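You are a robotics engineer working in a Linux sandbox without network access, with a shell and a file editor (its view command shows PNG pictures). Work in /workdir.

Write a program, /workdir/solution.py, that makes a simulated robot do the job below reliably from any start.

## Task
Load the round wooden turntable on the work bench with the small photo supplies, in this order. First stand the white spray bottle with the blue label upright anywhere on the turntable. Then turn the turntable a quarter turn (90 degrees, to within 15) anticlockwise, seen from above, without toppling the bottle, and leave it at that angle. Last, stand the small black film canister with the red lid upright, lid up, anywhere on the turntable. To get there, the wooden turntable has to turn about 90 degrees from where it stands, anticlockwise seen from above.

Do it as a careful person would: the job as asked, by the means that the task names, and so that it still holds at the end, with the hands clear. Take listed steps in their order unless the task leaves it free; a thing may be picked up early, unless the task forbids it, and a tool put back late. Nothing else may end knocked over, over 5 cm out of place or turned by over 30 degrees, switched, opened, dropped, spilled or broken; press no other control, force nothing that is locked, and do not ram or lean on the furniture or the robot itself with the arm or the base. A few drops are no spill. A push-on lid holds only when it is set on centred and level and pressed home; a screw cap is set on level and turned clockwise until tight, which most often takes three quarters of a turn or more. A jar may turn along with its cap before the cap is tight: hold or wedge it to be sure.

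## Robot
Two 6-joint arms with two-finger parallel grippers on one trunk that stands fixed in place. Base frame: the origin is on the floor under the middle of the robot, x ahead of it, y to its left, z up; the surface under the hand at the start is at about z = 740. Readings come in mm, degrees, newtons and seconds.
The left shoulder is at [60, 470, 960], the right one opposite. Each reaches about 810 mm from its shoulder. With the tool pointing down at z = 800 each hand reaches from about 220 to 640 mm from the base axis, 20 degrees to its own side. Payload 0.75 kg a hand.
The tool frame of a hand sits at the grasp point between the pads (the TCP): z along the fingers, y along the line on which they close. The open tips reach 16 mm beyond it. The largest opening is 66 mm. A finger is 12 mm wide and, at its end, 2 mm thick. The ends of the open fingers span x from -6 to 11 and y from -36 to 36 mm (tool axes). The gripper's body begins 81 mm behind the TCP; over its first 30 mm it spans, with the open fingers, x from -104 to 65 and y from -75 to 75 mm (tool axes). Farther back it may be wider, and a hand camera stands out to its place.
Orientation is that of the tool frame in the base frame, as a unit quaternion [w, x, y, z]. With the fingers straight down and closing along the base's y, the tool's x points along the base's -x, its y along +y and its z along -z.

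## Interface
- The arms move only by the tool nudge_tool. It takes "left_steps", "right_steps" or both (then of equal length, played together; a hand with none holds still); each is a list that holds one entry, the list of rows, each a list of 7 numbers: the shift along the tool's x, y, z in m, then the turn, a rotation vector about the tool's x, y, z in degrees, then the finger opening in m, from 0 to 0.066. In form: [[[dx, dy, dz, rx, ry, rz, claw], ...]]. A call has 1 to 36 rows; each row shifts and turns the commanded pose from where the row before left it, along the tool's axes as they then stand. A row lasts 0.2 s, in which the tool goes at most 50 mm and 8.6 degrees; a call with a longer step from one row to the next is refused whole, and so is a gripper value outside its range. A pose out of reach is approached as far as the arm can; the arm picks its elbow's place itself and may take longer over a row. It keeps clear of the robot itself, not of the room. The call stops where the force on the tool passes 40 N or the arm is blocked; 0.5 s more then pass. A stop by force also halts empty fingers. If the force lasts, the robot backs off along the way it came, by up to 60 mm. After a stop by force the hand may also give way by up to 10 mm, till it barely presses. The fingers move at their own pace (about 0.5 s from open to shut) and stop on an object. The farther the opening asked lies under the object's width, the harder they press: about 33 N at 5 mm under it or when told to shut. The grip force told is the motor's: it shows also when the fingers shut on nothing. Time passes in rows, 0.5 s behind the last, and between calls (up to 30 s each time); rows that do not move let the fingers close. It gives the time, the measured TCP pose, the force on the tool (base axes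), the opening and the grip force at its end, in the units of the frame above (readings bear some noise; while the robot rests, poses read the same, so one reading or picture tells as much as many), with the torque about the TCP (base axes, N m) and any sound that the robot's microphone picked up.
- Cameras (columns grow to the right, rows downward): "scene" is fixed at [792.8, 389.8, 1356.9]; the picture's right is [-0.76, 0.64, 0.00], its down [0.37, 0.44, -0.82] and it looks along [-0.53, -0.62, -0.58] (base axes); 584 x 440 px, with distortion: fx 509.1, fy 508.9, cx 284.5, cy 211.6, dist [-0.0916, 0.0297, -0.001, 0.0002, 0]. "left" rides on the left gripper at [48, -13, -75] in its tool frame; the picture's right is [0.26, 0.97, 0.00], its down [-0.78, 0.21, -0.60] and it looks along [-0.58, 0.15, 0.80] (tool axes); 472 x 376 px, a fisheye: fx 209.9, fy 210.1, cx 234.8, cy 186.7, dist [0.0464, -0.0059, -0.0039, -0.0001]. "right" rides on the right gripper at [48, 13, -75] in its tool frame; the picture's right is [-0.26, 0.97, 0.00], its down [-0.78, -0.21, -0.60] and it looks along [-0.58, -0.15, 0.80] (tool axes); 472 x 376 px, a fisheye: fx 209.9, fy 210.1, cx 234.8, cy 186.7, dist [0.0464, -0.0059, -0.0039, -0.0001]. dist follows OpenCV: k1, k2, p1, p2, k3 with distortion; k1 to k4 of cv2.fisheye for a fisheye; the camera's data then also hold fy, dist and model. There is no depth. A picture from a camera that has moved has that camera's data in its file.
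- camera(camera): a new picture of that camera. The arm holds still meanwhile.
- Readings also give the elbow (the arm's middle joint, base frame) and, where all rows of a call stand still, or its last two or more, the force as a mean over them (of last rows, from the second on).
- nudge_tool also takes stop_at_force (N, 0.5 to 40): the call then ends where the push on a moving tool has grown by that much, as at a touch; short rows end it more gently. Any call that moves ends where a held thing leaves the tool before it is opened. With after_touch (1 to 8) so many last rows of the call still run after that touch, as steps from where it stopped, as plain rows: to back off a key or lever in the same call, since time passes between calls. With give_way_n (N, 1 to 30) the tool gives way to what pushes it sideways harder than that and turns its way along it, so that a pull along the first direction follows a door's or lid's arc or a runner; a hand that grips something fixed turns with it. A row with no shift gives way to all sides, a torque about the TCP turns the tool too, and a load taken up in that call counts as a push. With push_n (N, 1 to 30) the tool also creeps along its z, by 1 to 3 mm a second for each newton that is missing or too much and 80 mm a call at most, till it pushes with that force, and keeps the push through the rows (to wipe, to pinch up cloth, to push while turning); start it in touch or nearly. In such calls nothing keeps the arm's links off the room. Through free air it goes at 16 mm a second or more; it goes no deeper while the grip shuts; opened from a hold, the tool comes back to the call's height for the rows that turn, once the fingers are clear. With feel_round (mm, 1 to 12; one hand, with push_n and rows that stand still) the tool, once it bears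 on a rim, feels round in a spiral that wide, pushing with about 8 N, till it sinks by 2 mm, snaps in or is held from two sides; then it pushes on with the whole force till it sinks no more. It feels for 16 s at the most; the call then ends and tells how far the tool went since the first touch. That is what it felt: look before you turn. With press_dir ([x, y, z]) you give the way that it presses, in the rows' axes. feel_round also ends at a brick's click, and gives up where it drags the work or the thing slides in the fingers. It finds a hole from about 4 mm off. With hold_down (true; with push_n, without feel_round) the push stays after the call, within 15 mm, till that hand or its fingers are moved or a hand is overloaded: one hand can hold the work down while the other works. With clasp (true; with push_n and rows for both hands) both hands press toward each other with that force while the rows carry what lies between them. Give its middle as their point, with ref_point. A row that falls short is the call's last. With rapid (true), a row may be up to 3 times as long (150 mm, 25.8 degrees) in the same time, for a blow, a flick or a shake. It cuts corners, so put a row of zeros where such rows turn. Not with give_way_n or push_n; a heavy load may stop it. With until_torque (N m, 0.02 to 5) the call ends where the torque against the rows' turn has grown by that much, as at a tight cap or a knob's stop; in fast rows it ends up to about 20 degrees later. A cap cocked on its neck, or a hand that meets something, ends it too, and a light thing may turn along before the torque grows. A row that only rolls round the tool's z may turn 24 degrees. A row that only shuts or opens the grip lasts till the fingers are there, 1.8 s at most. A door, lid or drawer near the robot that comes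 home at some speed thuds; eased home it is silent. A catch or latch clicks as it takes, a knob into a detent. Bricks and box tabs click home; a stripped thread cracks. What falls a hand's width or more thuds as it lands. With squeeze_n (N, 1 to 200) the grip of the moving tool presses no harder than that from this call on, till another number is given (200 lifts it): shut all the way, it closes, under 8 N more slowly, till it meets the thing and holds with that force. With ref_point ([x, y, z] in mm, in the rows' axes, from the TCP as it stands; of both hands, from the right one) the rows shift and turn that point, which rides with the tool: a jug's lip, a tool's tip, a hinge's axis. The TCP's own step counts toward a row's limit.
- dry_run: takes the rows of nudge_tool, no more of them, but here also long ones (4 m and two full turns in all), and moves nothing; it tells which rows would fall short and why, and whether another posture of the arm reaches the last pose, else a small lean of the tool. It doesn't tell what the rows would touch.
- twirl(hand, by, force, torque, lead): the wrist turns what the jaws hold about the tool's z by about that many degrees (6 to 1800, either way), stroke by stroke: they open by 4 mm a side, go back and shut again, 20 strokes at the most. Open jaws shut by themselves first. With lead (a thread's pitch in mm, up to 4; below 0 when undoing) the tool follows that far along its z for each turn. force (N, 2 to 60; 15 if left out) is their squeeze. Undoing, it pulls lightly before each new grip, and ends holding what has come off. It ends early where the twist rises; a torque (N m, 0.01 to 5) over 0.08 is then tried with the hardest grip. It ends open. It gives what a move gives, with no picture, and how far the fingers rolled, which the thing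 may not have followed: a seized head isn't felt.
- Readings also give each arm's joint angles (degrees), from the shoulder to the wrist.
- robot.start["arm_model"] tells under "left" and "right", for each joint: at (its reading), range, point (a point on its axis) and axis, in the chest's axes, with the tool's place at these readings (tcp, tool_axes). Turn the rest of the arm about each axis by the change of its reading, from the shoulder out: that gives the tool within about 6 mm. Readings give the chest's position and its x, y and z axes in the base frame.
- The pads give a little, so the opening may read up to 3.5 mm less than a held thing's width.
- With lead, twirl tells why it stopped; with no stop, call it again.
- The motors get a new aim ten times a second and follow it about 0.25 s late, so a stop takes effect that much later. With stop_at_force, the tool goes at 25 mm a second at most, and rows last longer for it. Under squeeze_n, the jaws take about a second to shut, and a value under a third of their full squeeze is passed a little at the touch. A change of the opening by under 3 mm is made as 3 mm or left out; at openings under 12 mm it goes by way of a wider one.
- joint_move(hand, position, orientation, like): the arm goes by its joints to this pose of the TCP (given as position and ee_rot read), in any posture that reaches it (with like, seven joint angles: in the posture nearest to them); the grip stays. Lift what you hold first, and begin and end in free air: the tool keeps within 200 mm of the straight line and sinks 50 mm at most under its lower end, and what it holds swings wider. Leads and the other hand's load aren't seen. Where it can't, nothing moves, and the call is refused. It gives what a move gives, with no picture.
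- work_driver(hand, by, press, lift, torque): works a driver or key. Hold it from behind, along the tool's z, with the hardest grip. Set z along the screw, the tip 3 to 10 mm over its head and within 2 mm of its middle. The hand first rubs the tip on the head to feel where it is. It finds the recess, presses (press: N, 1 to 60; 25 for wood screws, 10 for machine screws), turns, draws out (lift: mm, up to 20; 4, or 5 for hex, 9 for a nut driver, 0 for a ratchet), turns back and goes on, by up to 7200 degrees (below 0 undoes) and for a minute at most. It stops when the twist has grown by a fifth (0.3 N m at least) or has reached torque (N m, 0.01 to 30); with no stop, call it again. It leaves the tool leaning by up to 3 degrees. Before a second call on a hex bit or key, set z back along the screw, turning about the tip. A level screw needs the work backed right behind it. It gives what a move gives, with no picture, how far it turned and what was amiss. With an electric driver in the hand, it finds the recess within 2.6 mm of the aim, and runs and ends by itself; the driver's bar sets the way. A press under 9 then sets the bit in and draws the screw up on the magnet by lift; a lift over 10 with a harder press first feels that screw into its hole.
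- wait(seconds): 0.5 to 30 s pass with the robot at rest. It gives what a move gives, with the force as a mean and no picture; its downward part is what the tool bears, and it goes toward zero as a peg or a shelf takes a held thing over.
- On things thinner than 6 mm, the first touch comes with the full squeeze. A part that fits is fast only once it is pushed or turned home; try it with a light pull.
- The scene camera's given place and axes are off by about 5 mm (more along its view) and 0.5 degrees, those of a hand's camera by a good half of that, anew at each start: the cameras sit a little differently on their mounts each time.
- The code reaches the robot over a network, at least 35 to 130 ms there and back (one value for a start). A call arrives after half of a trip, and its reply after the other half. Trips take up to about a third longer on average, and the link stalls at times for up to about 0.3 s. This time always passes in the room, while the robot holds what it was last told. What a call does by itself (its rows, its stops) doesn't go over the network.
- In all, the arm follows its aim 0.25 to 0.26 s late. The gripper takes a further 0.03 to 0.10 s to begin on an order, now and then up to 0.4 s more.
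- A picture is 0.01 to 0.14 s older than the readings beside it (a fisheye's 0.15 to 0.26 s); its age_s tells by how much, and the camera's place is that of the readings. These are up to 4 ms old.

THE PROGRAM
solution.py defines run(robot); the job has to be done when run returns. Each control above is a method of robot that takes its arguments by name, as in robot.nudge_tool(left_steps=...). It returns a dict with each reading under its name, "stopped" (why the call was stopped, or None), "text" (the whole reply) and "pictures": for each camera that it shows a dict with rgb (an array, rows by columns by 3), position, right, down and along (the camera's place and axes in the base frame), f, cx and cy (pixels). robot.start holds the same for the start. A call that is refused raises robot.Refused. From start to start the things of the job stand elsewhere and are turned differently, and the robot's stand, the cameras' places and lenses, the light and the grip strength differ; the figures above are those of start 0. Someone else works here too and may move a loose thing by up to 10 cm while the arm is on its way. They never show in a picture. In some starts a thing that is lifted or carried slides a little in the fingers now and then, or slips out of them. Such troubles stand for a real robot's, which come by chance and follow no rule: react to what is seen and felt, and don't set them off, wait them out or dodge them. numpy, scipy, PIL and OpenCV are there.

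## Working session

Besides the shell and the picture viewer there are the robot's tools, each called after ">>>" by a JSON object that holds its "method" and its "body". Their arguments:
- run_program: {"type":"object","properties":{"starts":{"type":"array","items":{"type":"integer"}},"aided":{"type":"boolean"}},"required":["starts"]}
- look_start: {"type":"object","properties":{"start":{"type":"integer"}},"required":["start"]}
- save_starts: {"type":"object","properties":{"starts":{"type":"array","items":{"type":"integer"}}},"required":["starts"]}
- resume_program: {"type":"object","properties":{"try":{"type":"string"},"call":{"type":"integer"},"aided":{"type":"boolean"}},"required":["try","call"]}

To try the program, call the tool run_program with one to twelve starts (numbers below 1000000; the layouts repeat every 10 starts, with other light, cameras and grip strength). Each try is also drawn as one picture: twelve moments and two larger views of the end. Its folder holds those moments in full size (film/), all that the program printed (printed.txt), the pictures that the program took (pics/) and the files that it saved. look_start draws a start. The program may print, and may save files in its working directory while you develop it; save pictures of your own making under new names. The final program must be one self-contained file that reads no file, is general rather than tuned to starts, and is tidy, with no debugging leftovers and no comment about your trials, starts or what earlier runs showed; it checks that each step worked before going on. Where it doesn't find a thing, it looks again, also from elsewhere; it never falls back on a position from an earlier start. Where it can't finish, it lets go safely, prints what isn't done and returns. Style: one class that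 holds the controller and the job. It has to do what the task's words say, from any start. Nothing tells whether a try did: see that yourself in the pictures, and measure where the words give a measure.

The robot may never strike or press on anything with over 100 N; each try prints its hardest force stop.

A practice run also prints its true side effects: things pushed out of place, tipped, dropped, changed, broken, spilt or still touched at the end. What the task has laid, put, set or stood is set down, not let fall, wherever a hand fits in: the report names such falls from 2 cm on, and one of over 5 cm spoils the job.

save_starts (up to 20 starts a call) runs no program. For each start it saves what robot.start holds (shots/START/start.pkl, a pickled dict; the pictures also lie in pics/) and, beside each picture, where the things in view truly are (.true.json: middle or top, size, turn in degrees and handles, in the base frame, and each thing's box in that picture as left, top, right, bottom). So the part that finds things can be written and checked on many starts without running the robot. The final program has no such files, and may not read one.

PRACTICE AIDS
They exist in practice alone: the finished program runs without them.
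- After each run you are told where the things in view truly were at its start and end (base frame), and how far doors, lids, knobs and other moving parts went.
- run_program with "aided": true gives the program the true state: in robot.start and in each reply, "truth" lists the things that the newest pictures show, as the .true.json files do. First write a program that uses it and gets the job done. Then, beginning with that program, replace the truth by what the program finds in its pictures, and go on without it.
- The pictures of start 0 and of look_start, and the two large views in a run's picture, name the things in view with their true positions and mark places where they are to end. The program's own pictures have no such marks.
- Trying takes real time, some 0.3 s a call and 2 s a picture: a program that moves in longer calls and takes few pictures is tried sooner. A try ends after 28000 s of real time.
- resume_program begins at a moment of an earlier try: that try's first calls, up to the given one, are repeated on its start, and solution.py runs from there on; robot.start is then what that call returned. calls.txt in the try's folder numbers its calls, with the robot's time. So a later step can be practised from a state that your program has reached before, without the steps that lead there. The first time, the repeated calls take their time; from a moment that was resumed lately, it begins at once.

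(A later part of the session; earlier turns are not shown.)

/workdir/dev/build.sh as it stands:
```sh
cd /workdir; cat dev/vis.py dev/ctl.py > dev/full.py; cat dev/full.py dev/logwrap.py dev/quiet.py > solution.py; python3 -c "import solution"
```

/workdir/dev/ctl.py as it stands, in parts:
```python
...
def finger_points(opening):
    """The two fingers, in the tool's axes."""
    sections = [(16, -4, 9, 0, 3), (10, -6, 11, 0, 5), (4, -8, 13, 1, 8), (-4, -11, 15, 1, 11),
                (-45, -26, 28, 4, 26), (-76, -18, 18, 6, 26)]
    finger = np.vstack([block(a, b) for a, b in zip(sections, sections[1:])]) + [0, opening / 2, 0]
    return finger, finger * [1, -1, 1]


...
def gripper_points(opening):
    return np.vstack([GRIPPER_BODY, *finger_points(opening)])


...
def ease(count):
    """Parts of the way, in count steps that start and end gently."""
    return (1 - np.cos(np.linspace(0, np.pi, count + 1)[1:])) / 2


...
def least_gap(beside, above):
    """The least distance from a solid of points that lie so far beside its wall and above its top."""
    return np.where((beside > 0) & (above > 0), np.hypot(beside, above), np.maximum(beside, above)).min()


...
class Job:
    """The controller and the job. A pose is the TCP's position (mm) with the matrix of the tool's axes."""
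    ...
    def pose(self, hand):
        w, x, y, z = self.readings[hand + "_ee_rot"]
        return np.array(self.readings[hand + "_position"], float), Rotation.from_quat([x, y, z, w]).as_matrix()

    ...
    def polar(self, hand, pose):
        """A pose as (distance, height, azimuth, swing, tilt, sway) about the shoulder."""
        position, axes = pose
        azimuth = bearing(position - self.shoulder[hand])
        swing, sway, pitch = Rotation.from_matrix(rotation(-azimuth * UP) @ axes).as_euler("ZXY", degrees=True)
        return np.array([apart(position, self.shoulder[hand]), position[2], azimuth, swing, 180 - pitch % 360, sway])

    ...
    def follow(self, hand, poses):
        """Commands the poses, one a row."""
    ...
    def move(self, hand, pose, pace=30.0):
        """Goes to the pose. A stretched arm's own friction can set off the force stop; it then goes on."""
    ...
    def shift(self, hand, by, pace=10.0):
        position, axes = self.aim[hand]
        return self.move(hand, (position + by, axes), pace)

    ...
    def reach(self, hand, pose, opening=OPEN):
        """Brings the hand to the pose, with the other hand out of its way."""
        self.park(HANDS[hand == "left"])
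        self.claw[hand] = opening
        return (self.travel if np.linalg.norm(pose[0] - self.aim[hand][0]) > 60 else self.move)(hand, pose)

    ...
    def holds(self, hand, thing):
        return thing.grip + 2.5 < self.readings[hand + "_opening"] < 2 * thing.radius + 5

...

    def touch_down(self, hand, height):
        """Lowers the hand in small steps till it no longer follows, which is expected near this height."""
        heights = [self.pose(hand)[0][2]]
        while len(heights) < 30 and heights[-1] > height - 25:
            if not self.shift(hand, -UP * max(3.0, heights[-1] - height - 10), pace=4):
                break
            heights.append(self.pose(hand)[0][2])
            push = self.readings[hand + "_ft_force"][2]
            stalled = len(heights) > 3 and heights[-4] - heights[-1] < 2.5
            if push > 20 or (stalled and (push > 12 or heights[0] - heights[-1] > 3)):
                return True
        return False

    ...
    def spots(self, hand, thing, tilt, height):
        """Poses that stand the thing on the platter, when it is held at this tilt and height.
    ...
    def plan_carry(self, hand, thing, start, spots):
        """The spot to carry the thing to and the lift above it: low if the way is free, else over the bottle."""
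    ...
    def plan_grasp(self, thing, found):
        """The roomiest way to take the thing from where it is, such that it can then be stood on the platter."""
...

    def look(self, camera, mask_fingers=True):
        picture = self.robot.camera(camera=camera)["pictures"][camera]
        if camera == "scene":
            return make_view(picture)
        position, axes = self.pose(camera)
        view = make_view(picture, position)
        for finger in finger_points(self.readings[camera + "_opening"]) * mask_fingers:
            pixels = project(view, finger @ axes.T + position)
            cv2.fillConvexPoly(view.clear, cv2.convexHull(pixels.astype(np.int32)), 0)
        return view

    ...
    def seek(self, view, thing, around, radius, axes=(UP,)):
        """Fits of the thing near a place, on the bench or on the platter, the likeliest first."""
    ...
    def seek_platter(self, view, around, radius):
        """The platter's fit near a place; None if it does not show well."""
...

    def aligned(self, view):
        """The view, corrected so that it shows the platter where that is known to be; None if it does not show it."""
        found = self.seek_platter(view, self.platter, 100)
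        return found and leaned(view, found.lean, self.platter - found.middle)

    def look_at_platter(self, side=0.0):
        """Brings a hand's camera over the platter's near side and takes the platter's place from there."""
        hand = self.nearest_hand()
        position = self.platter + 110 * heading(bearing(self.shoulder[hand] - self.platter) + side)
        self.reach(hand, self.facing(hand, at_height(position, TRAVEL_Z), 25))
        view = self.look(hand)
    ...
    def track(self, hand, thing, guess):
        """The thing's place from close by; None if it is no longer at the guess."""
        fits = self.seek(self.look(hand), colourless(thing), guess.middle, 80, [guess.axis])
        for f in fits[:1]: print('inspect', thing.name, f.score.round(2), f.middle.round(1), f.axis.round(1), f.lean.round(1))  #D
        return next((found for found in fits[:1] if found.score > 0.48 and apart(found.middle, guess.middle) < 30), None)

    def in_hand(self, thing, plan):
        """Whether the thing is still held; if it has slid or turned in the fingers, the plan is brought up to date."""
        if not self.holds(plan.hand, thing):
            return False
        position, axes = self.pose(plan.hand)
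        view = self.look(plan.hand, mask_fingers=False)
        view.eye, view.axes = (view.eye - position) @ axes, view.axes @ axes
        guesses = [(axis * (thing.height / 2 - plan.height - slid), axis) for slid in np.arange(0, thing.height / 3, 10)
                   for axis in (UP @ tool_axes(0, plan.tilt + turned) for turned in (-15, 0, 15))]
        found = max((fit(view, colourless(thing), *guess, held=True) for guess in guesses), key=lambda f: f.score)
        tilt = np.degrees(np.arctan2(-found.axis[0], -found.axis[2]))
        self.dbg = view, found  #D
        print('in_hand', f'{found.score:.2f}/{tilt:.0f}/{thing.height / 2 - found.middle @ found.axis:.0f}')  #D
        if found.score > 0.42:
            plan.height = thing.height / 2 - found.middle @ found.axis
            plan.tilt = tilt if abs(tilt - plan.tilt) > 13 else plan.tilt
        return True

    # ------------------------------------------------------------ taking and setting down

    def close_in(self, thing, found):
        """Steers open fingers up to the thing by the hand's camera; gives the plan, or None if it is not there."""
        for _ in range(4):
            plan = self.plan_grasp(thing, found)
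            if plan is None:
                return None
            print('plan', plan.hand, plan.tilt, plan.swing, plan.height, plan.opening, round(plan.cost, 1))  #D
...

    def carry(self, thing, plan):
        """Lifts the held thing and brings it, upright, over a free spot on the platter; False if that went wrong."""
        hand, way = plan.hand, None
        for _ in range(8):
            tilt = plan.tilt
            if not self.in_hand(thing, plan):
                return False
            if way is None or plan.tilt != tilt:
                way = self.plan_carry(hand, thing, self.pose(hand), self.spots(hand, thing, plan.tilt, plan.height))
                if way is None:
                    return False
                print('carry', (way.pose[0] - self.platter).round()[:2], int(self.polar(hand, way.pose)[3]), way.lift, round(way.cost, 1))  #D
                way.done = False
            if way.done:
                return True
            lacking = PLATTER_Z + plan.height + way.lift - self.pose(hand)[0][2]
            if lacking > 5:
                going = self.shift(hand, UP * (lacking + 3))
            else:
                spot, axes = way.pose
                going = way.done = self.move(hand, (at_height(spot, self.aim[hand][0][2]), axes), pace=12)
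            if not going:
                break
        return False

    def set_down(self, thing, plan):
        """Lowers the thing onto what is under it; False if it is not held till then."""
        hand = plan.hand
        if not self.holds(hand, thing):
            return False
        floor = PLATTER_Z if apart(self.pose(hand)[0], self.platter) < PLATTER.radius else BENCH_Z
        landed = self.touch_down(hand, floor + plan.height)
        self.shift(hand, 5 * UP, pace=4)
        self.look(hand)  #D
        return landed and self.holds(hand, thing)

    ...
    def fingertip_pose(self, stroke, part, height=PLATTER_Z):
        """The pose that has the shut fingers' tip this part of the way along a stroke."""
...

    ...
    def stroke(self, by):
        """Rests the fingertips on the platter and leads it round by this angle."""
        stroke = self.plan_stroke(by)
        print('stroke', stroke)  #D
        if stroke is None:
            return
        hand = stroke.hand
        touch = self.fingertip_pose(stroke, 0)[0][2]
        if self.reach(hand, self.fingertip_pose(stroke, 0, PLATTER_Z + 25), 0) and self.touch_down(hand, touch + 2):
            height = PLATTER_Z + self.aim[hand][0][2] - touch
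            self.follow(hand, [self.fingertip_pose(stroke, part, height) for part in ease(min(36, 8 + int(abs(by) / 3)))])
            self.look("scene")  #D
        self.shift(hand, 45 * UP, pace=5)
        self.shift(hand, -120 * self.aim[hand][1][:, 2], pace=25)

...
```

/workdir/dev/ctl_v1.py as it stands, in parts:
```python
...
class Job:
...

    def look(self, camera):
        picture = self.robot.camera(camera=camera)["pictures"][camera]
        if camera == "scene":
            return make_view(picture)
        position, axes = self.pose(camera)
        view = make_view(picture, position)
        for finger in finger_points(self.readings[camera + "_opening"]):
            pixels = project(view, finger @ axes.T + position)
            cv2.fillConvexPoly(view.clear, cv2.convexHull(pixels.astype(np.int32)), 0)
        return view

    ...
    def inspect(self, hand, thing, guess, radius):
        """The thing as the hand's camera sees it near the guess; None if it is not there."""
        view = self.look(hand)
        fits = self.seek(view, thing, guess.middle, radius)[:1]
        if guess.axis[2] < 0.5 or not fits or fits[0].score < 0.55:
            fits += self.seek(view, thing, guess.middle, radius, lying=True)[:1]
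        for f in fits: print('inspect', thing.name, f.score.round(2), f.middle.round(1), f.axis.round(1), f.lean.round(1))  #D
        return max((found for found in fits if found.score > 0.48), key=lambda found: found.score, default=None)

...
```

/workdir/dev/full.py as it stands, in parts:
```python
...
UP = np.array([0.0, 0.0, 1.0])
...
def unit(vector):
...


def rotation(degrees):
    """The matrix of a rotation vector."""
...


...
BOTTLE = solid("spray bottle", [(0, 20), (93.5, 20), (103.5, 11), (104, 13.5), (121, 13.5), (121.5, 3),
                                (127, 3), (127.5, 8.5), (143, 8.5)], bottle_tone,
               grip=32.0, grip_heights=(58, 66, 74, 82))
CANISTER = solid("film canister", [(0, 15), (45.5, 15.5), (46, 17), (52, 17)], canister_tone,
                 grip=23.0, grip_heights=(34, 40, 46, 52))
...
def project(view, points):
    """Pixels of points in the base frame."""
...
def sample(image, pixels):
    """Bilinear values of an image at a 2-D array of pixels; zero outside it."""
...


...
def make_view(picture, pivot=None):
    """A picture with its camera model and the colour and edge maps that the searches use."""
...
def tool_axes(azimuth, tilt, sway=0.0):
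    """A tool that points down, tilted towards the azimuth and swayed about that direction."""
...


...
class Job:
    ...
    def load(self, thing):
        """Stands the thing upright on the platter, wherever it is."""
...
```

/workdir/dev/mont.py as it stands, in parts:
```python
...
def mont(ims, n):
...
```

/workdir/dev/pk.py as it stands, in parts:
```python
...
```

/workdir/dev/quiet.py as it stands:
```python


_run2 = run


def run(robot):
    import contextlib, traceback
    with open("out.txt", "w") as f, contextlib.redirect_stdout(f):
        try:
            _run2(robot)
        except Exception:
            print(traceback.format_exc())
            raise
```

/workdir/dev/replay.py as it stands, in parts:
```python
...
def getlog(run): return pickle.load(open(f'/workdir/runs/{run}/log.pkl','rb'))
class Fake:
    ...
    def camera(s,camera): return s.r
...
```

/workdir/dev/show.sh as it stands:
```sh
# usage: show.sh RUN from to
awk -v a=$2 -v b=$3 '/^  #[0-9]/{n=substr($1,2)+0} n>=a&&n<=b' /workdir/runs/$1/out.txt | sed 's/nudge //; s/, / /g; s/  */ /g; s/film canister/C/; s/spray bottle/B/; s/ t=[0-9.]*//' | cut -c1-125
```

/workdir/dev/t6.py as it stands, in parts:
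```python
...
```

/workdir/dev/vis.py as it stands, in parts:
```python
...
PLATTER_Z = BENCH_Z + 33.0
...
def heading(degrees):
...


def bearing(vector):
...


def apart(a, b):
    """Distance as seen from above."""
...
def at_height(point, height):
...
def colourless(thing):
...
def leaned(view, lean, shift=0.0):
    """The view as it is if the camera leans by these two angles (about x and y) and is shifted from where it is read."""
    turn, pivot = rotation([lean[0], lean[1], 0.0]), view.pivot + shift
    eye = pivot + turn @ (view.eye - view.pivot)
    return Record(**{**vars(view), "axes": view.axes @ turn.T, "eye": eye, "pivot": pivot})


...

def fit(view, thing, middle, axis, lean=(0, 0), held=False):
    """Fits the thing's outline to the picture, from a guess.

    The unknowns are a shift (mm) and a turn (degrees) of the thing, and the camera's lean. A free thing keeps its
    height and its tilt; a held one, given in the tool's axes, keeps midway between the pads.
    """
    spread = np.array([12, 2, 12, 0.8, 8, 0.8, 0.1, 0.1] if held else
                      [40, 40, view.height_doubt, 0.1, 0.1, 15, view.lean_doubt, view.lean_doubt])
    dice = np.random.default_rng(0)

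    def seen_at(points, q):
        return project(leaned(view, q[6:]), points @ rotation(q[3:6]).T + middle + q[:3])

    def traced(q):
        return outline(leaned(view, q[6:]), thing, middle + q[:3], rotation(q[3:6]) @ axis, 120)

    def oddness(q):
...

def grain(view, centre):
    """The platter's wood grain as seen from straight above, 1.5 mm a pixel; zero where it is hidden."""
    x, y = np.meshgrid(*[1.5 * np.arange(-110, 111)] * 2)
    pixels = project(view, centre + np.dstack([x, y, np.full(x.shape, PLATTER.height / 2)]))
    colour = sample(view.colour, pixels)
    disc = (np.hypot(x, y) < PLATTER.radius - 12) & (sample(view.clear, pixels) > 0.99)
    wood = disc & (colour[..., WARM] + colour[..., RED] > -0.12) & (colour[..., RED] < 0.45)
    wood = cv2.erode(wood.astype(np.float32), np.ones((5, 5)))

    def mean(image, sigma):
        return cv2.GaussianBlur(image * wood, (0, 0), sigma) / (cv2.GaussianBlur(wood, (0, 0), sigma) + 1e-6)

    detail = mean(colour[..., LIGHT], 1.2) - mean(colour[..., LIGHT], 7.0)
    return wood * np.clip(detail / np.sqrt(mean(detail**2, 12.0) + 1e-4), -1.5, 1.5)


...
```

```bash
cd /workdir && export OMP_NUM_THREADS=1 OPENBLAS_NUM_THREADS=1; sh dev/show.sh 014_start101 13 45 | cut -c1-110; python3 dev/pk.py 3 1 014_start101:15,19 014_start106:18; cat dev/t9.py
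```

```text
 #13 r n=7 [659.0 -127.0 802.0] F[-24 -13 4] op 66.0/0 j[2 28 -4]
take [-1.7 -0.5 0.9] [-1.7 -0.5 0.9]
 #14 r n=1 [659.4 -127.0 801.9] F[-14 -8 4] op 38.8/32 j[2 28 -4]
 #15 cam right B[654 -110 801]/0 T-0.0 C[327 -352 765]/0
in_hand 0.49/48/56
carry [-12. -28.] -29 24 0.9
 #16 r n=6 [654.0 -130.8 818.1] F[1 1 -11] op 38.8/32 j[2 34 -4]
 #17 cam right B[649 -115 817]/2 T-0.1 C[327 -352 765]/0
in_hand 0.56/38/75
 #18 r n=6 [655.6 -129.3 873.6] F[0 0 -10] op 38.8/32 j[2 42 -3]
 #19 cam right B[652 -114 873]/2 T-0.1 C[327 -352 765]/0
in_hand 0.53/39/75
 #20 r n=20 [451.3 -228.4 899.8] F[13 10 -7] op 38.8/32 j[-52 32 81]
 #21 cam right B[446 -207 901]/3 T-0.1 C[327 -352 765]/0
in_hand 0.56/19/121
carry [-12. -28.] 0 24 0.0
 #22 r n=3 [449.7 -230.0 915.1] F[1 0 -13] op 38.8/32 j[-48 34 76]
 #23 cam right B[446 -209 917]/2 T-0.1 C[327 -352 765]/0
in_hand 0.56/21/123
 #24 r n=1 [449.3 -230.2 923.3] F[2 0 -12] op 38.8/32 j[-46 35 74]
 #25 cam right B[446 -210 925]/2 T-0.1 C[327 -352 765]/0
in_hand 0.57/20/122
 #26 r n=10 [447.4 -228.2 941.6] F[-14 -8 -4] op 38.8/32 j[0 49 0]
 #27 cam right B[448 -219 939]/19 T-0.1 C[327 -352 765]/0
in_hand 0.58/20/122
 #28 r n=10 [451.1 -225.3 909.2] F[1 1 6] op 38.8/32 j[0 43 0]
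 #29 r n=2 [450.7 -225.4 903.8] F[1 1 6] op 38.8/33 j[0 42 0]
 #30 r n=1 [450.3 -225.7 901.3] F[2 1 6] op 38.8/32 j[0 42 0]
 #31 r n=1 [450.9 -226.3 897.8] F[2 2 7] op 38.8/33 j[0 41 0]
 #32 r n=1 [451.2 -226.1 895.1] F[1 0 4] op 38.8/32 j[0 41 0]
 #33 r n=1 [451.5 -225.8 893.5] F[2 2 6] op 38.8/32 j[0 40 0]
 #34 r n=1 [451.3 -225.9 889.4] F[2 1 6] op 38.8/32 j[0 40 0]
 #35 r n=1 [451.2 -226.8 886.3] F[2 2 6] op 38.8/32 j[0 39 0]
 #36 r n=1 [451.5 -226.4 884.1] F[2 1 5] op 38.8/32 j[0 39 0]
 #37 r n=1 [452.0 -226.7 880.5] F[1 1 5] op 38.8/32 j[0 38 0]
 #38 r n=1 [452.4 -226.8 877.2] F[1 1 6] op 38.8/32 j[0 38 0]
 #39 r n=1 [452.4 -226.5 875.3] F[2 1 6] op 38.8/32 j[0 38 0]
 #40 r n=1 [452.0 -227.1 872.1] F[2 1 6] op 38.8/32 j[0 37 0]
 #41 r n=1 [451.5 -227.1 868.9] F[3 2 5] op 38.8/32 j[0 36 0]
 #42 r n=2 [450.9 -227.8 868.2] F[-3 -3 -1] op 38.8/32 j[0 36 0]
 #43 cam right B[450 -217 865]/19 T-0.1 C[327 -352 765]/0
 #44 r n=1 [450.8 -227.8 868.2] F[0 -3 -1] op 65.7/0 j[0 36 0]
 #45 r n=2 [447.0 -230.7 875.4] F[0 0 -10] op 65.7/0 j[0 40 0]
from replay import *; from ov import overlay; from mont import *
import glob,io,contextlib,time
from multiprocessing import Pool
def one(run):
    log=getlog(run); R=dict(log[0][1]); o=[]; ims=[]; last=None
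    for n,(name,r,k) in enumerate(log):
        if name=='nudge_tool': R.update(r)
        if name=='camera' and k['camera']!='scene':
            h=k['camera']
            if R[h+'_grip_force']>10 and R[h+'_opening']>26:
                p=np.array(R[h+'_position'])
                ts=sorted((t for t in r.get('truth',[]) if t['name'] in('lens cleaner spray','film canister')),key=lambda t:np.linalg.norm((t['centre']-p)[:2]))
                t=ts[0]
                if t['tilt']>30: continue
                th=F.BOTTLE if t['name'][0]=='l' else F.CANISTER
                if th.name[0] not in sys.argv[2]: continue
                job,v,cam=at(run,n); tilt=job.polar(h,job.pose(h))[4]; true=p[2]-t['foot_top_z'][0]
                if last is not th: h0=true
                with contextlib.redirect_stdout(io.StringIO()): a,b=job.in_hand(h,th,tilt,h0)
                v,f=job.dbg; a=np.degrees(np.arctan2(-f.axis[0],-f.axis[2])); b=th.height/2-f.middle@f.axis
                o.append(('' if last is th else f'| {th.name[0]}#{n} ')+f'{f.score:.2f}({b-true:.0f},{a-tilt:.0f})'); last=th
                ims.append((abs(b-true)+abs(a-tilt),overlay(v,[f.line],280,f'{run[9:]}#{n} {f.score:.2f}',1.15)))
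            else: last=None
    return run[9:]+' '+' '.join(o),ims
if __name__=='__main__':
    res=Pool(2).map(one,[d.split('/')[-2] for d in sorted(glob.glob(f'/workdir/runs/{sys.argv[1]}*/log.pkl'))])
    for r in res: print(r[0])
    save('/workdir/dev/z.png',mont([i for e,i in sorted((x for r in res for x in r[1]),key=lambda x:-x[0])[:8]],4))
```

View /workdir/dev/z.png

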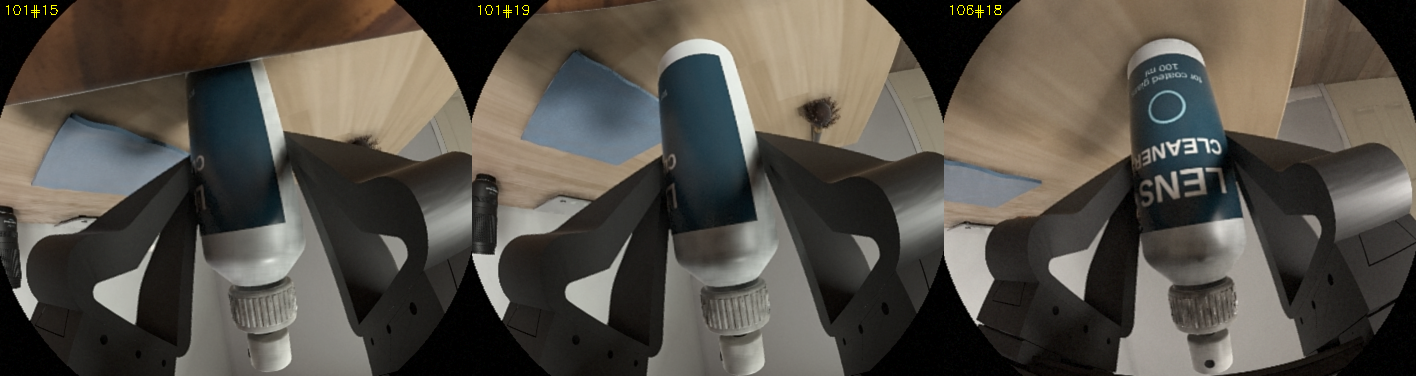

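```bash
cd /workdir/dev && export OMP_NUM_THREADS=1 OPENBLAS_NUM_THREADS=1; cat > seqs.py <<'E'
# collects in-hand picture sequences -> seqs.pkl
from replay import *
import glob
out=[]
for d in sorted(glob.glob('/workdir/runs/0*/log.pkl')):
    run=d.split('/')[-2]
    if run<'009': continue
    log=getlog(run); R=dict(log[0][1]); last=None
    if not R.get('truth'): continue
    for n,(name,r,k) in enumerate(log):
        if name=='nudge_tool':
            R.update(r)
            if min(R['left_opening'],R['right_opening'])>45: last=None
        if name=='camera' and k['camera']!='scene':
            h=k['camera']
            if R[h+'_grip_force']>10 and R[h+'_opening']>20:
                p=np.array(R[h+'_position'])
                ts=sorted((t for t in r.get('truth',[]) if t['name'] in('lens cleaner spray','film canister')),key=lambda t:np.linalg.norm((t['centre']-p)[:2]))
                t=ts[0]; w,x,y,z=R[h+'_ee_rot']; axes=F.Rotation.from_quat([x,y,z,w]).as_matrix()
                if last is None and t['tilt']>30: continue
                if last!=t['name']: out.append([])
                last=t['name']
                out[-1].append(dict(run=run,n=n,name=t['name'][0],pic=r['pictures'][h],p=p,axes=axes,true=p[2]-t['foot_top_z'][0],ttilt=t['tilt'],op=R[h+'_opening']))
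pickle.dump(out,open('seqs.pkl','wb')); print(len(out))
E
python3 seqs.py
cat > t10.py <<'E'
from full import *
import pickle,sys,time
def skin(view, thing, height, tilt, across=0.0):
    axis = UP @ tool_axes(0, tilt)
    facing = unit(view.eye - (view.eye @ axis) * axis)
    up, angle = np.meshgrid(np.arange(-6, thing.height + 6, 1.5), np.linspace(-0.9, 0.9, 25))
    radius = np.interp(up, *thing.rings.T)
    points = np.dstack([radius * np.cos(angle) + across, radius * np.sin(angle), up - height])
    pixels = project(view, points @ [facing, np.cross(axis, facing), axis])
    slope = np.diff(cv2.GaussianBlur(sample(view.colour, pixels), (0, 0), 1.2), axis=1)
    slope *= cv2.erode(sample(view.clear, pixels), np.ones((7, 7)))[:, 1:, None]
    return unit(np.tanh(slope / 0.05).ravel())
def V(e):
    v=make_view(e['pic'],e['p']); v.eye,v.axes=(v.eye-e['p'])@e['axes'],v.axes@e['axes']; return v
for seq in pickle.load(open('seqs.pkl','rb')):
    e=seq[0]; th=BOTTLE if e['name']=='l' else CANISTER
    if e['name'] not in sys.argv[1] or len(seq)<2: continue
    up=e['axes'][2]; tilt=np.degrees(np.arctan2(-up[0],-up[2])); h=e['true']
    ref=skin(V(e),th,h,tilt); o=[]; t0=time.time()
    for f in seq[1:4]:
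        v=V(f)
        def like(q): return ref@skin(v,th,h+q[0],tilt+q[1],q[2])-0.002*abs(q[1])-0.004*abs(q[2])
        q=np.array(max(product(range(-9,64 if th is BOTTLE else 25,3),range(-24,25,8),[0]),key=like),float)
        for s in (2,2,1,1): q=max((q+s*np.array(d) for d in product((-1,0,1),(-2,0,2),(-1,0,1))),key=like)
        o.append(f"{like(q):.2f}({q[0]:.0f},{q[1]:.0f},{q[2]:.0f}|{f['true']-h:.0f})")
    print(e['run'][1:3],e['run'][9:],*o)
print(time.time()-t0)
E
python3 t10.py l
```

```text
76
09 0 0.87(-1,0,1|1) 0.75(1,0,0|2)
09 1 0.71(-1,-2,3|-0) 0.62(1,0,6|0)
09 2 0.91(0,0,0|1) 0.65(0,0,0|-1)
09 3 0.31(51,-10,2|21) 0.38(55,-8,-2|19)
09 6 0.88(0,0,0|0) 0.91(1,0,0|2)
09 6 0.90(0,-2,1|0) 0.85(0,-2,1|-0)
09 7 0.93(0,0,0|0) 0.70(0,0,0|1)
09 8 0.35(33,-8,0|33) 0.41(33,0,0|33)
09 9 0.79(-1,-2,-2|-1) 0.78(0,0,-1|0)
10 10 0.86(0,0,0|1) 0.70(0,0,0|-3) 0.75(0,2,-1|-4)
10 11 0.87(0,0,0|-1) 0.68(0,0,0|-2) 0.67(0,2,0|1)
10 12 0.40(32,0,2|34) 0.41(35,0,0|34) 0.33(50,-20,-2|35)
10 13 0.29(50,-2,-1|60) 0.27(62,0,0|46)
10 14 0.78(0,0,0|1) 0.54(0,0,0|2) 0.57(0,0,1|2)
10 15 0.87(0,0,0|0) 0.71(3,0,0|3) 0.74(1,0,1|3)
10 16 0.86(0,0,0|0) 0.71(1,0,0|1) 0.73(0,0,1|2)
10 17 0.87(0,0,0|1) 0.75(-1,-2,2|4) 0.75(0,-2,1|4)
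10 18 0.87(0,0,0|1) 0.37(0,2,-1|0) 0.33(21,-4,-1|-0)
10 19 0.44(66,0,-1|58) 0.44(66,0,-1|58)
10 19 0.46(53,0,0|44) 0.22(64,16,0|27)
13 12 0.89(0,0,0|-0) 0.87(0,0,0|1) 0.56(4,-2,1|3)
13 13 0.87(0,0,0|-0) 0.42(1,-6,0|9) 0.39(0,-8,0|8)
13 19 0.67(22,-2,3|20) 0.60(25,0,0|20) 0.56(32,0,-1|22)
13 20 0.93(-1,0,0|1) 0.89(-1,0,1|1) 0.66(0,0,0|-3)
13 23 0.89(0,0,0|1) 0.89(0,0,0|1) 0.51(0,-2,0|4)
13 29 0.90(0,-2,1|1) 0.85(0,-2,1|0) 0.76(0,0,0|-4)
14 100 0.89(0,0,0|1) 0.87(-1,0,0|1) 0.69(0,0,-1|1)
14 101 0.73(0,2,4|0) 0.62(0,0,2|1) 0.46(0,0,2|-1)
14 101 0.91(0,0,0|1)
14 102 0.90(-1,0,0|0) 0.88(0,0,0|0) 0.70(0,0,0|-1)
14 103 0.83(0,0,0|-1) 0.83(0,0,0|-1) 0.55(0,0,0|6)
14 104 0.88(0,0,0|1) 0.86(-1,0,0|0) 0.44(1,0,0|2)
14 105 0.88(-1,0,0|-1) 0.85(0,0,0|-0) 0.77(0,0,0|-3)
14 106 0.90(0,0,0|1) 0.87(0,0,0|0) 0.74(0,0,0|1)
14 107 0.91(0,0,0|1) 0.91(0,0,0|2) 0.84(0,0,0|4)
14 108 0.87(0,0,0|0) 0.84(0,0,0|1) 0.76(1,0,0|-0)
14 109 0.52(22,-6,2|23) 0.38(21,-16,0|23) 0.59(22,-6,2|22)
14 113 0.90(0,0,0|3) 0.88(0,0,0|3) 0.39(2,2,-3|-0)
14 119 0.88(0,0,0|1) 0.88(0,0,0|1) 0.59(0,0,1|-0)
0.34629058837890625
```

```bash
cd /workdir/dev && export OMP_NUM_THREADS=1 OPENBLAS_NUM_THREADS=1; cat > t10.py <<'E'
from full import *
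import pickle,sys,time
def skin(view, thing, height, tilt, P):
    w,sig,sat,wide,sy=P
    axis = UP @ tool_axes(0, tilt)
    facing = unit(view.eye - (view.eye @ axis) * axis)
    up, angle = np.meshgrid(np.arange(-6, thing.height + 6, 1.5), np.linspace(-wide, wide, 25))
    radius = np.interp(up, *thing.rings.T)
    points = np.dstack([radius * np.cos(angle), radius * np.sin(angle), up - height])
    pixels = project(view, points @ [facing, np.cross(axis, facing), axis])
    slope = np.diff(cv2.GaussianBlur(sample(view.colour, pixels), (0, 0), sig,sigmaY=sy), axis=1)*sig
    slope *= cv2.erode(sample(view.clear, pixels), np.ones((9, 9)))[:, 1:, None]
    return unit(np.tanh(slope*[1,w,w] / sat).ravel())
def V(e):
    v=make_view(e['pic'],e['p']); v.eye,v.axes=(v.eye-e['p'])@e['axes'],v.axes@e['axes']; v.edges=v.rgb=None; return v
S=[s for s in pickle.load(open('seqs.pkl','rb')) if s[0]['name'] in sys.argv[1] and len(s)>1]
for s in S:
    for e in s: e['v']=V(e); e['pic']=None
for P in [(1,1.2,.06,.9,1.2),(3,1.2,.06,.9,1.2),(3,2,.06,.9,2),(3,2,.2,.9,2),(3,2,.2,.9,6),(3,2,.06,.9,6),(3,3,.1,.6,6),(6,2,.2,.9,6),(3,1.2,.2,.9,6)]:
    bad=[];sc=[];mar=[]
    for seq in S:
        e=seq[0]; th=BOTTLE if e['name']=='l' else CANISTER
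        up=e['axes'][2]; tilt=np.degrees(np.arctan2(-up[0],-up[2])); h=e['true']
        ref=skin(e['v'],th,h,tilt,P)
        for f in seq[1:4]:
            if f['op']<th.grip+2.5: continue
            d=np.arange(-4,th.height*0.4,2); L=np.array([ref@skin(f['v'],th,h+x,tilt,P) for x in d])
            near=abs(d-(f['true']-h))<=10; m=L[near].max()-L[~near].max(); mar.append(m); sc.append(L.max())
            if m<0.1: bad.append(f"{e['run'][1:3]}/{e['run'][9:]}:{d[L.argmax()]:.0f}|{f['true']-h:.0f}")
    print(P,len(sc),np.percentile(sc,[0,5,50]).round(2),np.percentile(mar,[0,5,50]).round(2),*bad)
E
python3 t10.py l; python3 t10.py f
```

```text
(1, 1.2, 0.06, 0.9, 1.2) 93 [0.22 0.29 0.76] [-0.04  0.08  0.59] 09/3:54|21 09/3:0|19 10/18:0|-0 13/19:30|22 14/109:22|23 14/109:22|23
(3, 1.2, 0.06, 0.9, 1.2) 93 [0.22 0.28 0.69] [-0.    0.09  0.51] 09/3:26|21 09/3:22|19 10/12:34|35 13/19:30|22 14/109:2|23 14/109:22|23
(3, 2, 0.06, 0.9, 2) 93 [0.27 0.36 0.75] [-0.    0.12  0.53] 09/3:22|19 10/18:0|-0 13/19:32|22 14/109:20|23
(3, 2, 0.2, 0.9, 2) 93 [0.25 0.4  0.82] [-0.02  0.13  0.62] 09/3:26|21 09/3:0|19 10/18:2|-0 13/19:30|22
(3, 2, 0.2, 0.9, 6) 93 [0.3  0.46 0.86] [-0.06  0.12  0.63] 09/3:26|21 09/3:0|19 10/18:20|-0 13/19:30|22
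(3, 2, 0.06, 0.9, 6) 93 [0.3  0.4  0.79] [-0.04  0.12  0.56] 09/3:22|19 10/18:20|-0 13/19:32|22 14/109:20|23
(3, 3, 0.1, 0.6, 6) 93 [0.33 0.46 0.85] [-0.02  0.1   0.53] 09/3:26|19 09/8:36|33 10/18:14|-0 13/19:30|22 14/109:20|23 14/113:4|-0
(6, 2, 0.2, 0.9, 6) 93 [0.34 0.45 0.82] [-0.02  0.16  0.59] 10/18:0|-0 13/19:32|22
(3, 1.2, 0.2, 0.9, 6) 93 [0.29 0.41 0.84] [-0.13  0.15  0.62] 09/3:0|21 09/3:0|19 10/18:0|-0 13/19:30|22
(1, 1.2, 0.06, 0.9, 1.2) 97 [-0.04  0.45  0.87] [-0.09  0.2   0.85] 10/10:20|4 10/10:20|3 13/20:14|1 13/20:-4|3
(3, 1.2, 0.06, 0.9, 1.2) 97 [-0.15  0.4   0.79] [0.01 0.2  0.7 ] 10/10:-4|4 10/10:-4|3 13/20:-4|1 13/20:-4|3
(3, 2, 0.06, 0.9, 2) 97 [-0.22  0.45  0.86] [-0.02  0.16  0.75] 10/10:-4|4 10/10:20|3 13/20:-4|1 13/20:0|4 13/20:20|3
(3, 2, 0.2, 0.9, 2) 97 [-0.16  0.64  0.93] [-0.14  0.17  0.9 ] 10/10:-4|4 10/10:20|3 13/20:-4|1 13/20:-2|4 13/20:20|3
(3, 2, 0.2, 0.9, 6) 97 [-0.13  0.67  0.95] [-0.06  0.23  0.9 ] 10/10:20|3 13/20:-4|1 13/20:0|4 13/20:20|3
(3, 2, 0.06, 0.9, 6) 97 [-0.12  0.56  0.9 ] [-0.06  0.22  0.79] 13/20:-4|1 13/20:0|4 13/20:20|3
(3, 3, 0.1, 0.6, 6) 97 [-0.29  0.59  0.93] [-0.19  0.05  0.71] 10/10:-4|1 10/10:20|4 10/10:20|3 13/20:-4|1 13/20:20|4 13/20:20|3
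(6, 2, 0.2, 0.9, 6) 97 [-0.22  0.64  0.93] [-0.02  0.25  0.82] 10/10:-4|3 13/20:-4|1 13/20:2|4 13/20:20|3
(3, 1.2, 0.2, 0.9, 6) 97 [-0.17  0.59  0.94] [-0.11  0.22  0.9 ] 10/10:-4|4 10/10:20|3 13/20:-4|1 13/20:-2|4 13/20:20|3
```

```bash
cd /workdir/dev && export OMP_NUM_THREADS=1 OPENBLAS_NUM_THREADS=1; python3 - <<'E'
import re
s=open('vis.py').read()
def rep(a,b):
    global s
    assert s.count(a)==1,(s.count(a),a)
    s=s.replace(a,b)
rep('''def fit(view, thing, middle, axis, lean=(0, 0), held=False):
    """Fits the thing's outline to the picture, from a guess.

    The unknowns are a shift (mm) and a turn (degrees) of the thing, and the camera's lean. A free thing keeps its
    height and its tilt; a held one, given in the tool's axes, keeps midway between the pads.
    """
    spread = np.array([12, 2, 12, 0.8, 8, 0.8, 0.1, 0.1] if held else
                      [40, 40, view.height_doubt, 0.1, 0.1, 15, view.lean_doubt, view.lean_doubt])
''','''def fit(view, thing, middle, axis, lean):
    """Fits the thing's outline to the picture, from a guess.

    The unknowns are a shift (mm) and a turn (degrees) of the thing, which keeps its tilt, and the camera's lean.
    """
    spread = np.array([40, 40, view.height_doubt, 0.1, 0.1, 15, view.lean_doubt, view.lean_doubt])
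''')
rep('''def grain(view, centre):''','''def bands(view, thing, foot, axis):
    """How the colour changes from the thing's foot to its top on the side that faces the camera, as a unit vector."""
    side = unit(np.cross(axis, view.eye - foot))
    height, angle = np.meshgrid(np.arange(-6, thing.height + 6, 1.5), np.linspace(-0.9, 0.9, 25))
    radius = np.interp(height, *thing.rings.T)
    points = np.dstack([radius * np.cos(angle), radius * np.sin(angle), height])
    pixels = project(view, foot + points @ np.array([np.cross(side, axis), side, axis]))
    change = np.diff(cv2.GaussianBlur(sample(view.colour, pixels), (0, 0), sigmaX=2, sigmaY=6), axis=1)
    change *= cv2.erode(sample(view.clear, pixels), np.ones((1, 9)))[:, 1:, None]
    return unit(np.tanh(change * [10, 60, 60]).ravel() + 1e-9)


def grain(view, centre):''')
open('vis.py','w').write(s)
s=open('ctl.py').read()
a=s.index('    def in_hand('); b=s.index('    # ------------------------------------------------------------ taking')
s=s[:a]+'''    def held_bands(self, thing, plan, heights):
        """The bands that the held thing shows now, for each of these heights of the grip on it."""
        view, (position, axes) = self.look(plan.hand), self.pose(plan.hand)
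        axis = axes @ tool_axes(0, plan.tilt).T @ UP
        return np.array([bands(view, thing, position - height * axis, axis) for height in heights])

'''+s[b:]
rep('def look(self, camera, mask_fingers=True):','def look(self, camera):')
rep(' * mask_fingers:',':')
a=s.index('    def carry('); b=s.index('    def set_down(')
s=s[:a]+'''    def carry(self, thing, plan):
        """Lifts the held thing and brings it, upright, over a free spot on the platter; False if that went wrong.

        The thing may slide down between the fingers, so the height of the grip on it is measured after each move.
        """
        hand = plan.hand
        way = self.plan_carry(hand, thing, self.pose(hand), self.spots(hand, thing, plan.tilt, plan.height))
        if way is None:
            return False
        print('carry', (way.pose[0] - self.platter).round()[:2], int(self.polar(hand, way.pose)[3]), way.lift, round(way.cost, 1))  #D
        as_taken = self.held_bands(thing, plan, [plan.height])[0]
        heights = plan.height + np.arange(-4, 0.4 * thing.height, 2)
        for _ in range(6):
            lacking = PLATTER_Z + plan.height + way.lift - self.pose(hand)[0][2]
            if lacking > 5:
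                moved = self.shift(hand, UP * (lacking + 3))
            else:
                moved = self.move(hand, (at_height(way.pose[0], self.aim[hand][0][2]), way.pose[1]), pace=12)
            if not (moved and self.holds(hand, thing)):
                break
            likeness = self.held_bands(thing, plan, heights) @ as_taken
            if likeness.max() > 0.25:
                plan.height = heights[likeness.argmax()]
            print('in_hand', f'{likeness.max():.2f}/{plan.height:.0f}')  #D
            if lacking <= 5:
                return True
        return False

'''+s[b:]
rep('''    def touch_down(self, hand, height):
        """Lowers the hand in small steps till it no longer follows, which is expected near this height."""
        heights = [self.pose(hand)[0][2]]
        while len(heights) < 30 and heights[-1] > height - 25:
            if not self.shift(hand, -UP * max(3.0, heights[-1] - height - 10), pace=4):
''','''    def touch_down(self, hand, expected, lowest):
        """Lowers the hand in small steps till it no longer follows; False if that is not so by the lowest height."""
        heights = [self.pose(hand)[0][2]]
        while len(heights) < 40 and heights[-1] > lowest:
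            if not self.shift(hand, -UP * max(3.0, heights[-1] - expected - 10), pace=4):
''')
rep("self.touch_down(hand, floor + plan.height)","self.touch_down(hand, floor + plan.height, floor + thing.grip_heights[0] - 25)")
rep('''        if self.reach(hand, self.fingertip_pose(stroke, 0, PLATTER_Z + 25), 0) and self.touch_down(hand, touch + 2):
            height = PLATTER_Z + self.aim[hand][0][2] - touch
            self.follow(hand, [self.fingertip_pose(stroke, part, height) for part in ease(min(36, 8 + int(abs(by) / 3)))])
''','''        if self.reach(hand, self.fingertip_pose(stroke, 0, PLATTER_Z + 25), 0) \\
                and self.touch_down(hand, touch + 2, touch - 23):
            height, parts = PLATTER_Z + self.aim[hand][0][2] - touch, ease(min(36, 8 + int(abs(by) / 3)))
            self.follow(hand, [self.fingertip_pose(stroke, part, height) for part in parts])
''')
open('ctl.py','w').write(s)
E
sh build.sh; cd dev 2>/dev/null; cat > t10.py <<'E'
from full import *
import pickle,sys
def V(e):
    v=make_view(e['pic'],e['p'])
    for f in finger_points(e['op']): cv2.fillConvexPoly(v.clear, cv2.convexHull(project(v,f@e['axes'].T+e['p']).astype(np.int32)), 0)
    return v
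for name in 'lf':
    bad=[];sc=[];mar=[]
    for seq in pickle.load(open('seqs.pkl','rb')):
        e=seq[0]; th=BOTTLE if name=='l' else CANISTER
        if e['name']!=name: continue
        up=e['axes'][2]; h=e['true']; ref=bands(V(e),th,e['p']-h*UP,UP)
        for f in seq[1:4]:
            if f['op']<th.grip+2.5: continue
            v=V(f); ax=f['axes']@up
            d=np.arange(-4,th.height*0.4,2); L=np.array([ref@bands(v,th,f['p']-(h+x)*ax,ax) for x in d])
            near=abs(d-(f['true']-h))<=10; m=L[near].max()-L[~near].max(); mar.append(m); sc.append(L.max())
            if m<0.1: bad.append(f"{e['run'][1:3]}/{e['run'][9:]}:{d[L.argmax()]:.0f}|{f['true']-h:.0f}({L.max():.2f})")
    print(len(sc),np.percentile(sc,[0,5,50]).round(2),np.percentile(mar,[0,5,50]).round(2),*bad)
E
python3 t10.py
```

```text
93 [0.37 0.46 0.83] [-0.    0.16  0.59] 13/19:32|22(0.64)
97 [-0.62  0.64  0.92] [-0.05  0.09  0.78] 10/10:20|4(-0.62) 10/10:20|3(-0.12) 13/20:-4|1(0.88) 13/20:0|4(0.92) 13/20:20|3(0.92)
```

```bash
cd /workdir/dev && export OMP_NUM_THREADS=1 OPENBLAS_NUM_THREADS=1; python3 - <<'E'
s=open('vis.py').read()
def rep(a,b):
    global s
    assert s.count(a)==1,(s.count(a),a)
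    s=s.replace(a,b)
s='''"""Stands the spray bottle on the turntable, turns that a quarter turn anticlockwise, then adds the film canister.

The three things are found by fitting their outlines to the pictures: roughly with the scene camera, then from close
by with a hand's camera. The turntable is led round by the fingertips, and its angle is read from its wood grain.
Lengths are in mm and angles in degrees, in the base frame unless said otherwise.
"""
'''+s
rep('''"""The view as it is if the camera leans by these two angles (about x and y) and is shifted from where it is read."""''',
    '''"""The view as it is if the camera leans (about x and y) and is shifted by this much from where it is read."""''')
open('vis.py','w').write(s)
s=open('ctl.py').read()
rep('''        """The view, corrected so that it shows the platter where that is known to be; None if it does not show it."""
        found = self.seek_platter(view, self.platter, 100)
        return found and leaned(view, found.lean, self.platter - found.middle)
''','''        """The view, corrected so that it shows the platter where that is known to be; None if it does not show it.

        A difference too large for the camera's error means that the platter has been moved.
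        """
        found = self.seek_platter(view, self.platter, 100)
        if found and apart(found.middle, self.platter) > 45:
            self.platter = found.middle
        return found and leaned(view, found.lean, self.platter - found.middle)
''')
rep('''        fits = self.seek(self.look(hand), colourless(thing), guess.middle, 80, [guess.axis])
        for f in fits[:1]:''','''        fits = self.seek(self.look(hand), colourless(thing), guess.middle, 80, [guess.axis])[:1]
        for f in fits:''')
rep("for found in fits[:1] if found.score > 0.48","for found in fits if found.score > 0.48")
open('ctl.py','w').write(s)
E
cat > final.sh <<'E'
cd /workdir; cat dev/vis.py dev/ctl.py | grep -v '#D$' > ${1:-solution.py}; awk 'length>120{print FILENAME": "FNR": "length}' ${1:-solution.py}; python3 -m pyflakes ${1:-solution.py} 2>/dev/null; python3 -m py_compile ${1:-solution.py}
E
sh final.sh dev/final.py; sh build.sh; grep -h platter_in /workdir/runs/014*/out.txt | awk '{print $2}' | sort -n | head -5; for d in /workdir/runs/014*; do grep platter_in $d/out.txt | sed 's/.*\[\(.*\)\] \[.*/\1/' | python3 -c "
import sys,numpy as np
a=np.loadtxt(sys.stdin); print(np.ptp(a,axis=0),end=' ')"; done
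```

```text
0.62
0.65
0.65
0.65
0.66
[17.  1.  9.] [12.  9.  4.] [ 7. 16.  1.] [6. 9. 1.] [14. 18.  7.] [ 5. 16.  4.] [23. 10.  2.] [6. 7. 2.] [6. 8. 1.] [ 7. 12.  1.] [5. 8. 1.] [10. 14.  3.] 
```

```bash
cd /workdir/dev && export OMP_NUM_THREADS=1 OPENBLAS_NUM_THREADS=1; python3 - <<'E'
import pickle,glob,numpy as np
from full import rotation,UP
D={}
for d in sorted(glob.glob('/workdir/runs/014*/log.pkl'))[:10]:
    log=pickle.load(open(d,'rb')); P=next(t for t in log[0][1]['truth'] if t['name']=='turntable platter')
    if not D: print({k:v for k,v in P.items() if k!='box'})
    c=np.array(next(t for t in log[0][1]['truth'] if t['name']=='wooden turntable')['centre']); c[2]=0
    yaw=next(v for k,v in P.items() if 'yaw' in k or 'turn' in k); R=rotation(-(yaw+90)*UP)
    for _,r,_ in log:
        for t in r.get('truth') or []:
            if 'centre' in t and 'size' in t and not any(w in t['name'] for w in('cleaner','canister','turntable')):
                p=R@(t['centre']-c)
                if np.hypot(*p[:2])<700: D.setdefault(t['name'],set()).add((*(np.round(p/5)*5).astype(int).tolist(),tuple(int(v) for v in t['size'])))
for k,v in D.items(): print(k,sorted(v)[:2])
E
```

```text
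{'name': 'turntable platter', 'top': [477.0, -265.0, 773.0], 'size': [300.0, 300.0], 'yaw': -135.0}
wide-angle lens front cap [(155, -380, 840, (74, 74, 8))]
wide-angle lens [(155, -380, 790, (78, 78, 94))]
clear uv filter [(220, -205, 745, (79, 77, 7))]
rear lens cap [(155, -520, 745, (53, 52, 14)), (155, -380, 745, (53, 52, 14))]
reportage lens front cap [(245, -450, 830, (60, 60, 8))]
reportage lens [(245, -450, 785, (72, 72, 82))]
ultra-wide lens front cap [(155, -520, 800, (64, 64, 8))]
grey filter case [(325, -90, 745, (94, 96, 14))]
dust brush [(-25, 450, 755, (173, 31, 31))]
drying dish [(225, 470, 760, (96, 94, 42))]
dark nd filter [(340, -195, 745, (74, 72, 7))]
ultra-wide lens [(155, -520, 770, (67, 67, 52))]
silica gel jar lid [(415, 480, 840, (78, 78, 14))]
silica gel jar [(415, 480, 790, (80, 80, 104))]
```

```bash
cd /workdir/dev && export OMP_NUM_THREADS=1 OPENBLAS_NUM_THREADS=1; cat > t11.py <<'E'
# planner on synthetic layouts
from t6 import *
import sys
STANDS=[(477,-265,-45),(477,-194,-45),(575,150,0),(548,-18,45),(525,50,0),(525,100,0),(575,100,0),(512,-230,-45),(513,18,45),(583,18,45),(525,0,0),(475,100,0)]
OBS=[(155,-380,39,845),(245,-450,36,833),(155,-520,34,803),(225,470,48,782),(415,480,40,847)]+[(-25,y,15,771) for y in range(378,530,15)]
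CS=[(5,-187),(5,-215),(5,-250),(5,-310),(5,-350),(55,-250),(108,-250),(-45,-250),(-95,-250)]
BS=[(-110,180),(-110,280),(-110,370),(0,195),(0,300),(105,175),(105,280),(105,375),(40,385)]
def clear(j,p,f,R):
    g=np.vstack([gripper_points(p.opening)@p.axes.T+f.middle+p.offset-d*p.axes[:,2] for d in (0,40,80)])
    return min(least_gap(apart(g,j.platter+R@[x,y,0])-r,g[:,2]-t) for x,y,r,t in OBS)
st=load(0)
for x,y,a in STANDS:
    R=rotation(a*UP); o=[]
    for th,PS in ((BOTTLE,BS),(CANISTER,CS)):
        if th.name[0] not in sys.argv[1]: continue
        for q in PS:
            j=Job(Record(start=st)); j.platter=np.array([x,y,756.5])
            if th is CANISTER: j.known[BOTTLE.name]=Record(middle=at_height(j.platter+25*heading(bearing(j.platter)),844.5),axis=UP)
            f=Record(middle=at_height(j.platter+R@[*q,0],740+th.height/2),axis=UP)
            d=min(apart(f.middle,s) for s in j.shoulder.values())
            if d>730: o.append('-'); continue
            t0=time.time(); p=j.plan_grasp(th,f); t=time.time()-t0
            if not p: o.append(f'NONE{q}d{d:.0f}'); continue
            c=clear(j,p,f,R); o.append(f'{p.cost:.0f}'+(f'!{q}g{c:.0f}' if c<20 else '')+(f'({t:.0f}s)' if t>20 else ''))
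        o.append('|')
    print((x,y,a),*o,flush=True)
E
timeout 570 python3 t11.py sf
```

```text
(477, -265, -45) 3 5 27 2 - 2 - - - | 6 3 4 8 8 3 2 8 8 |
(477, -194, -45) 2 8 8 2 - 2 - - - | 5 3 3 6 7 3 2 5 8 |
(575, 150, 0) 3 3 3 3 3 2 2 2 3 | 15 5 5 5 5 5 10!(108, -250)g5 5 4 |
(548, -18, 45) 3 3 NONE(-110, 370)d339 2 4 4 5 6 6 | 18 10 9 - - - - 2 0 |
(525, 50, 0) 3 4 4 3 3 2 2 2 3 | 6 2 0 0 1 0 0 1 2 |
(525, 100, 0) 3 4 4 3 3 2 3 3 3 | 6 1 0 0 0 0 0 0 1 |
(575, 100, 0) 3 3 3 3 3 2 2 2 3 | 11 2 1 2 2 1 3 2 2 |
(512, -230, -45) 2 19 - 3 - 4 - - - | 5 2 3 3 5 2 2!(108, -250)g8 3 4 |
(513, 18, 45) 2 7 NONE(-110, 370)d291 4 4 3 4 4 5 | 17 7 4 11 - - - 0 0 |
(583, 18, 45) 3 2 8 5 5 4 5 6 6 | - - - - - - - 9 1 |
(525, 0, 0) 3 3 3 3 3 2 2 2 3 | 6 2 0 1 1 0 0 1 2 |
(475, 100, 0) 4 4 4 4 3 3 3 3 3 | 5 1 0 1 1 0 0 1 2 |
```

```bash
cd /workdir && sh dev/build.sh
```

```text
(no output)
```

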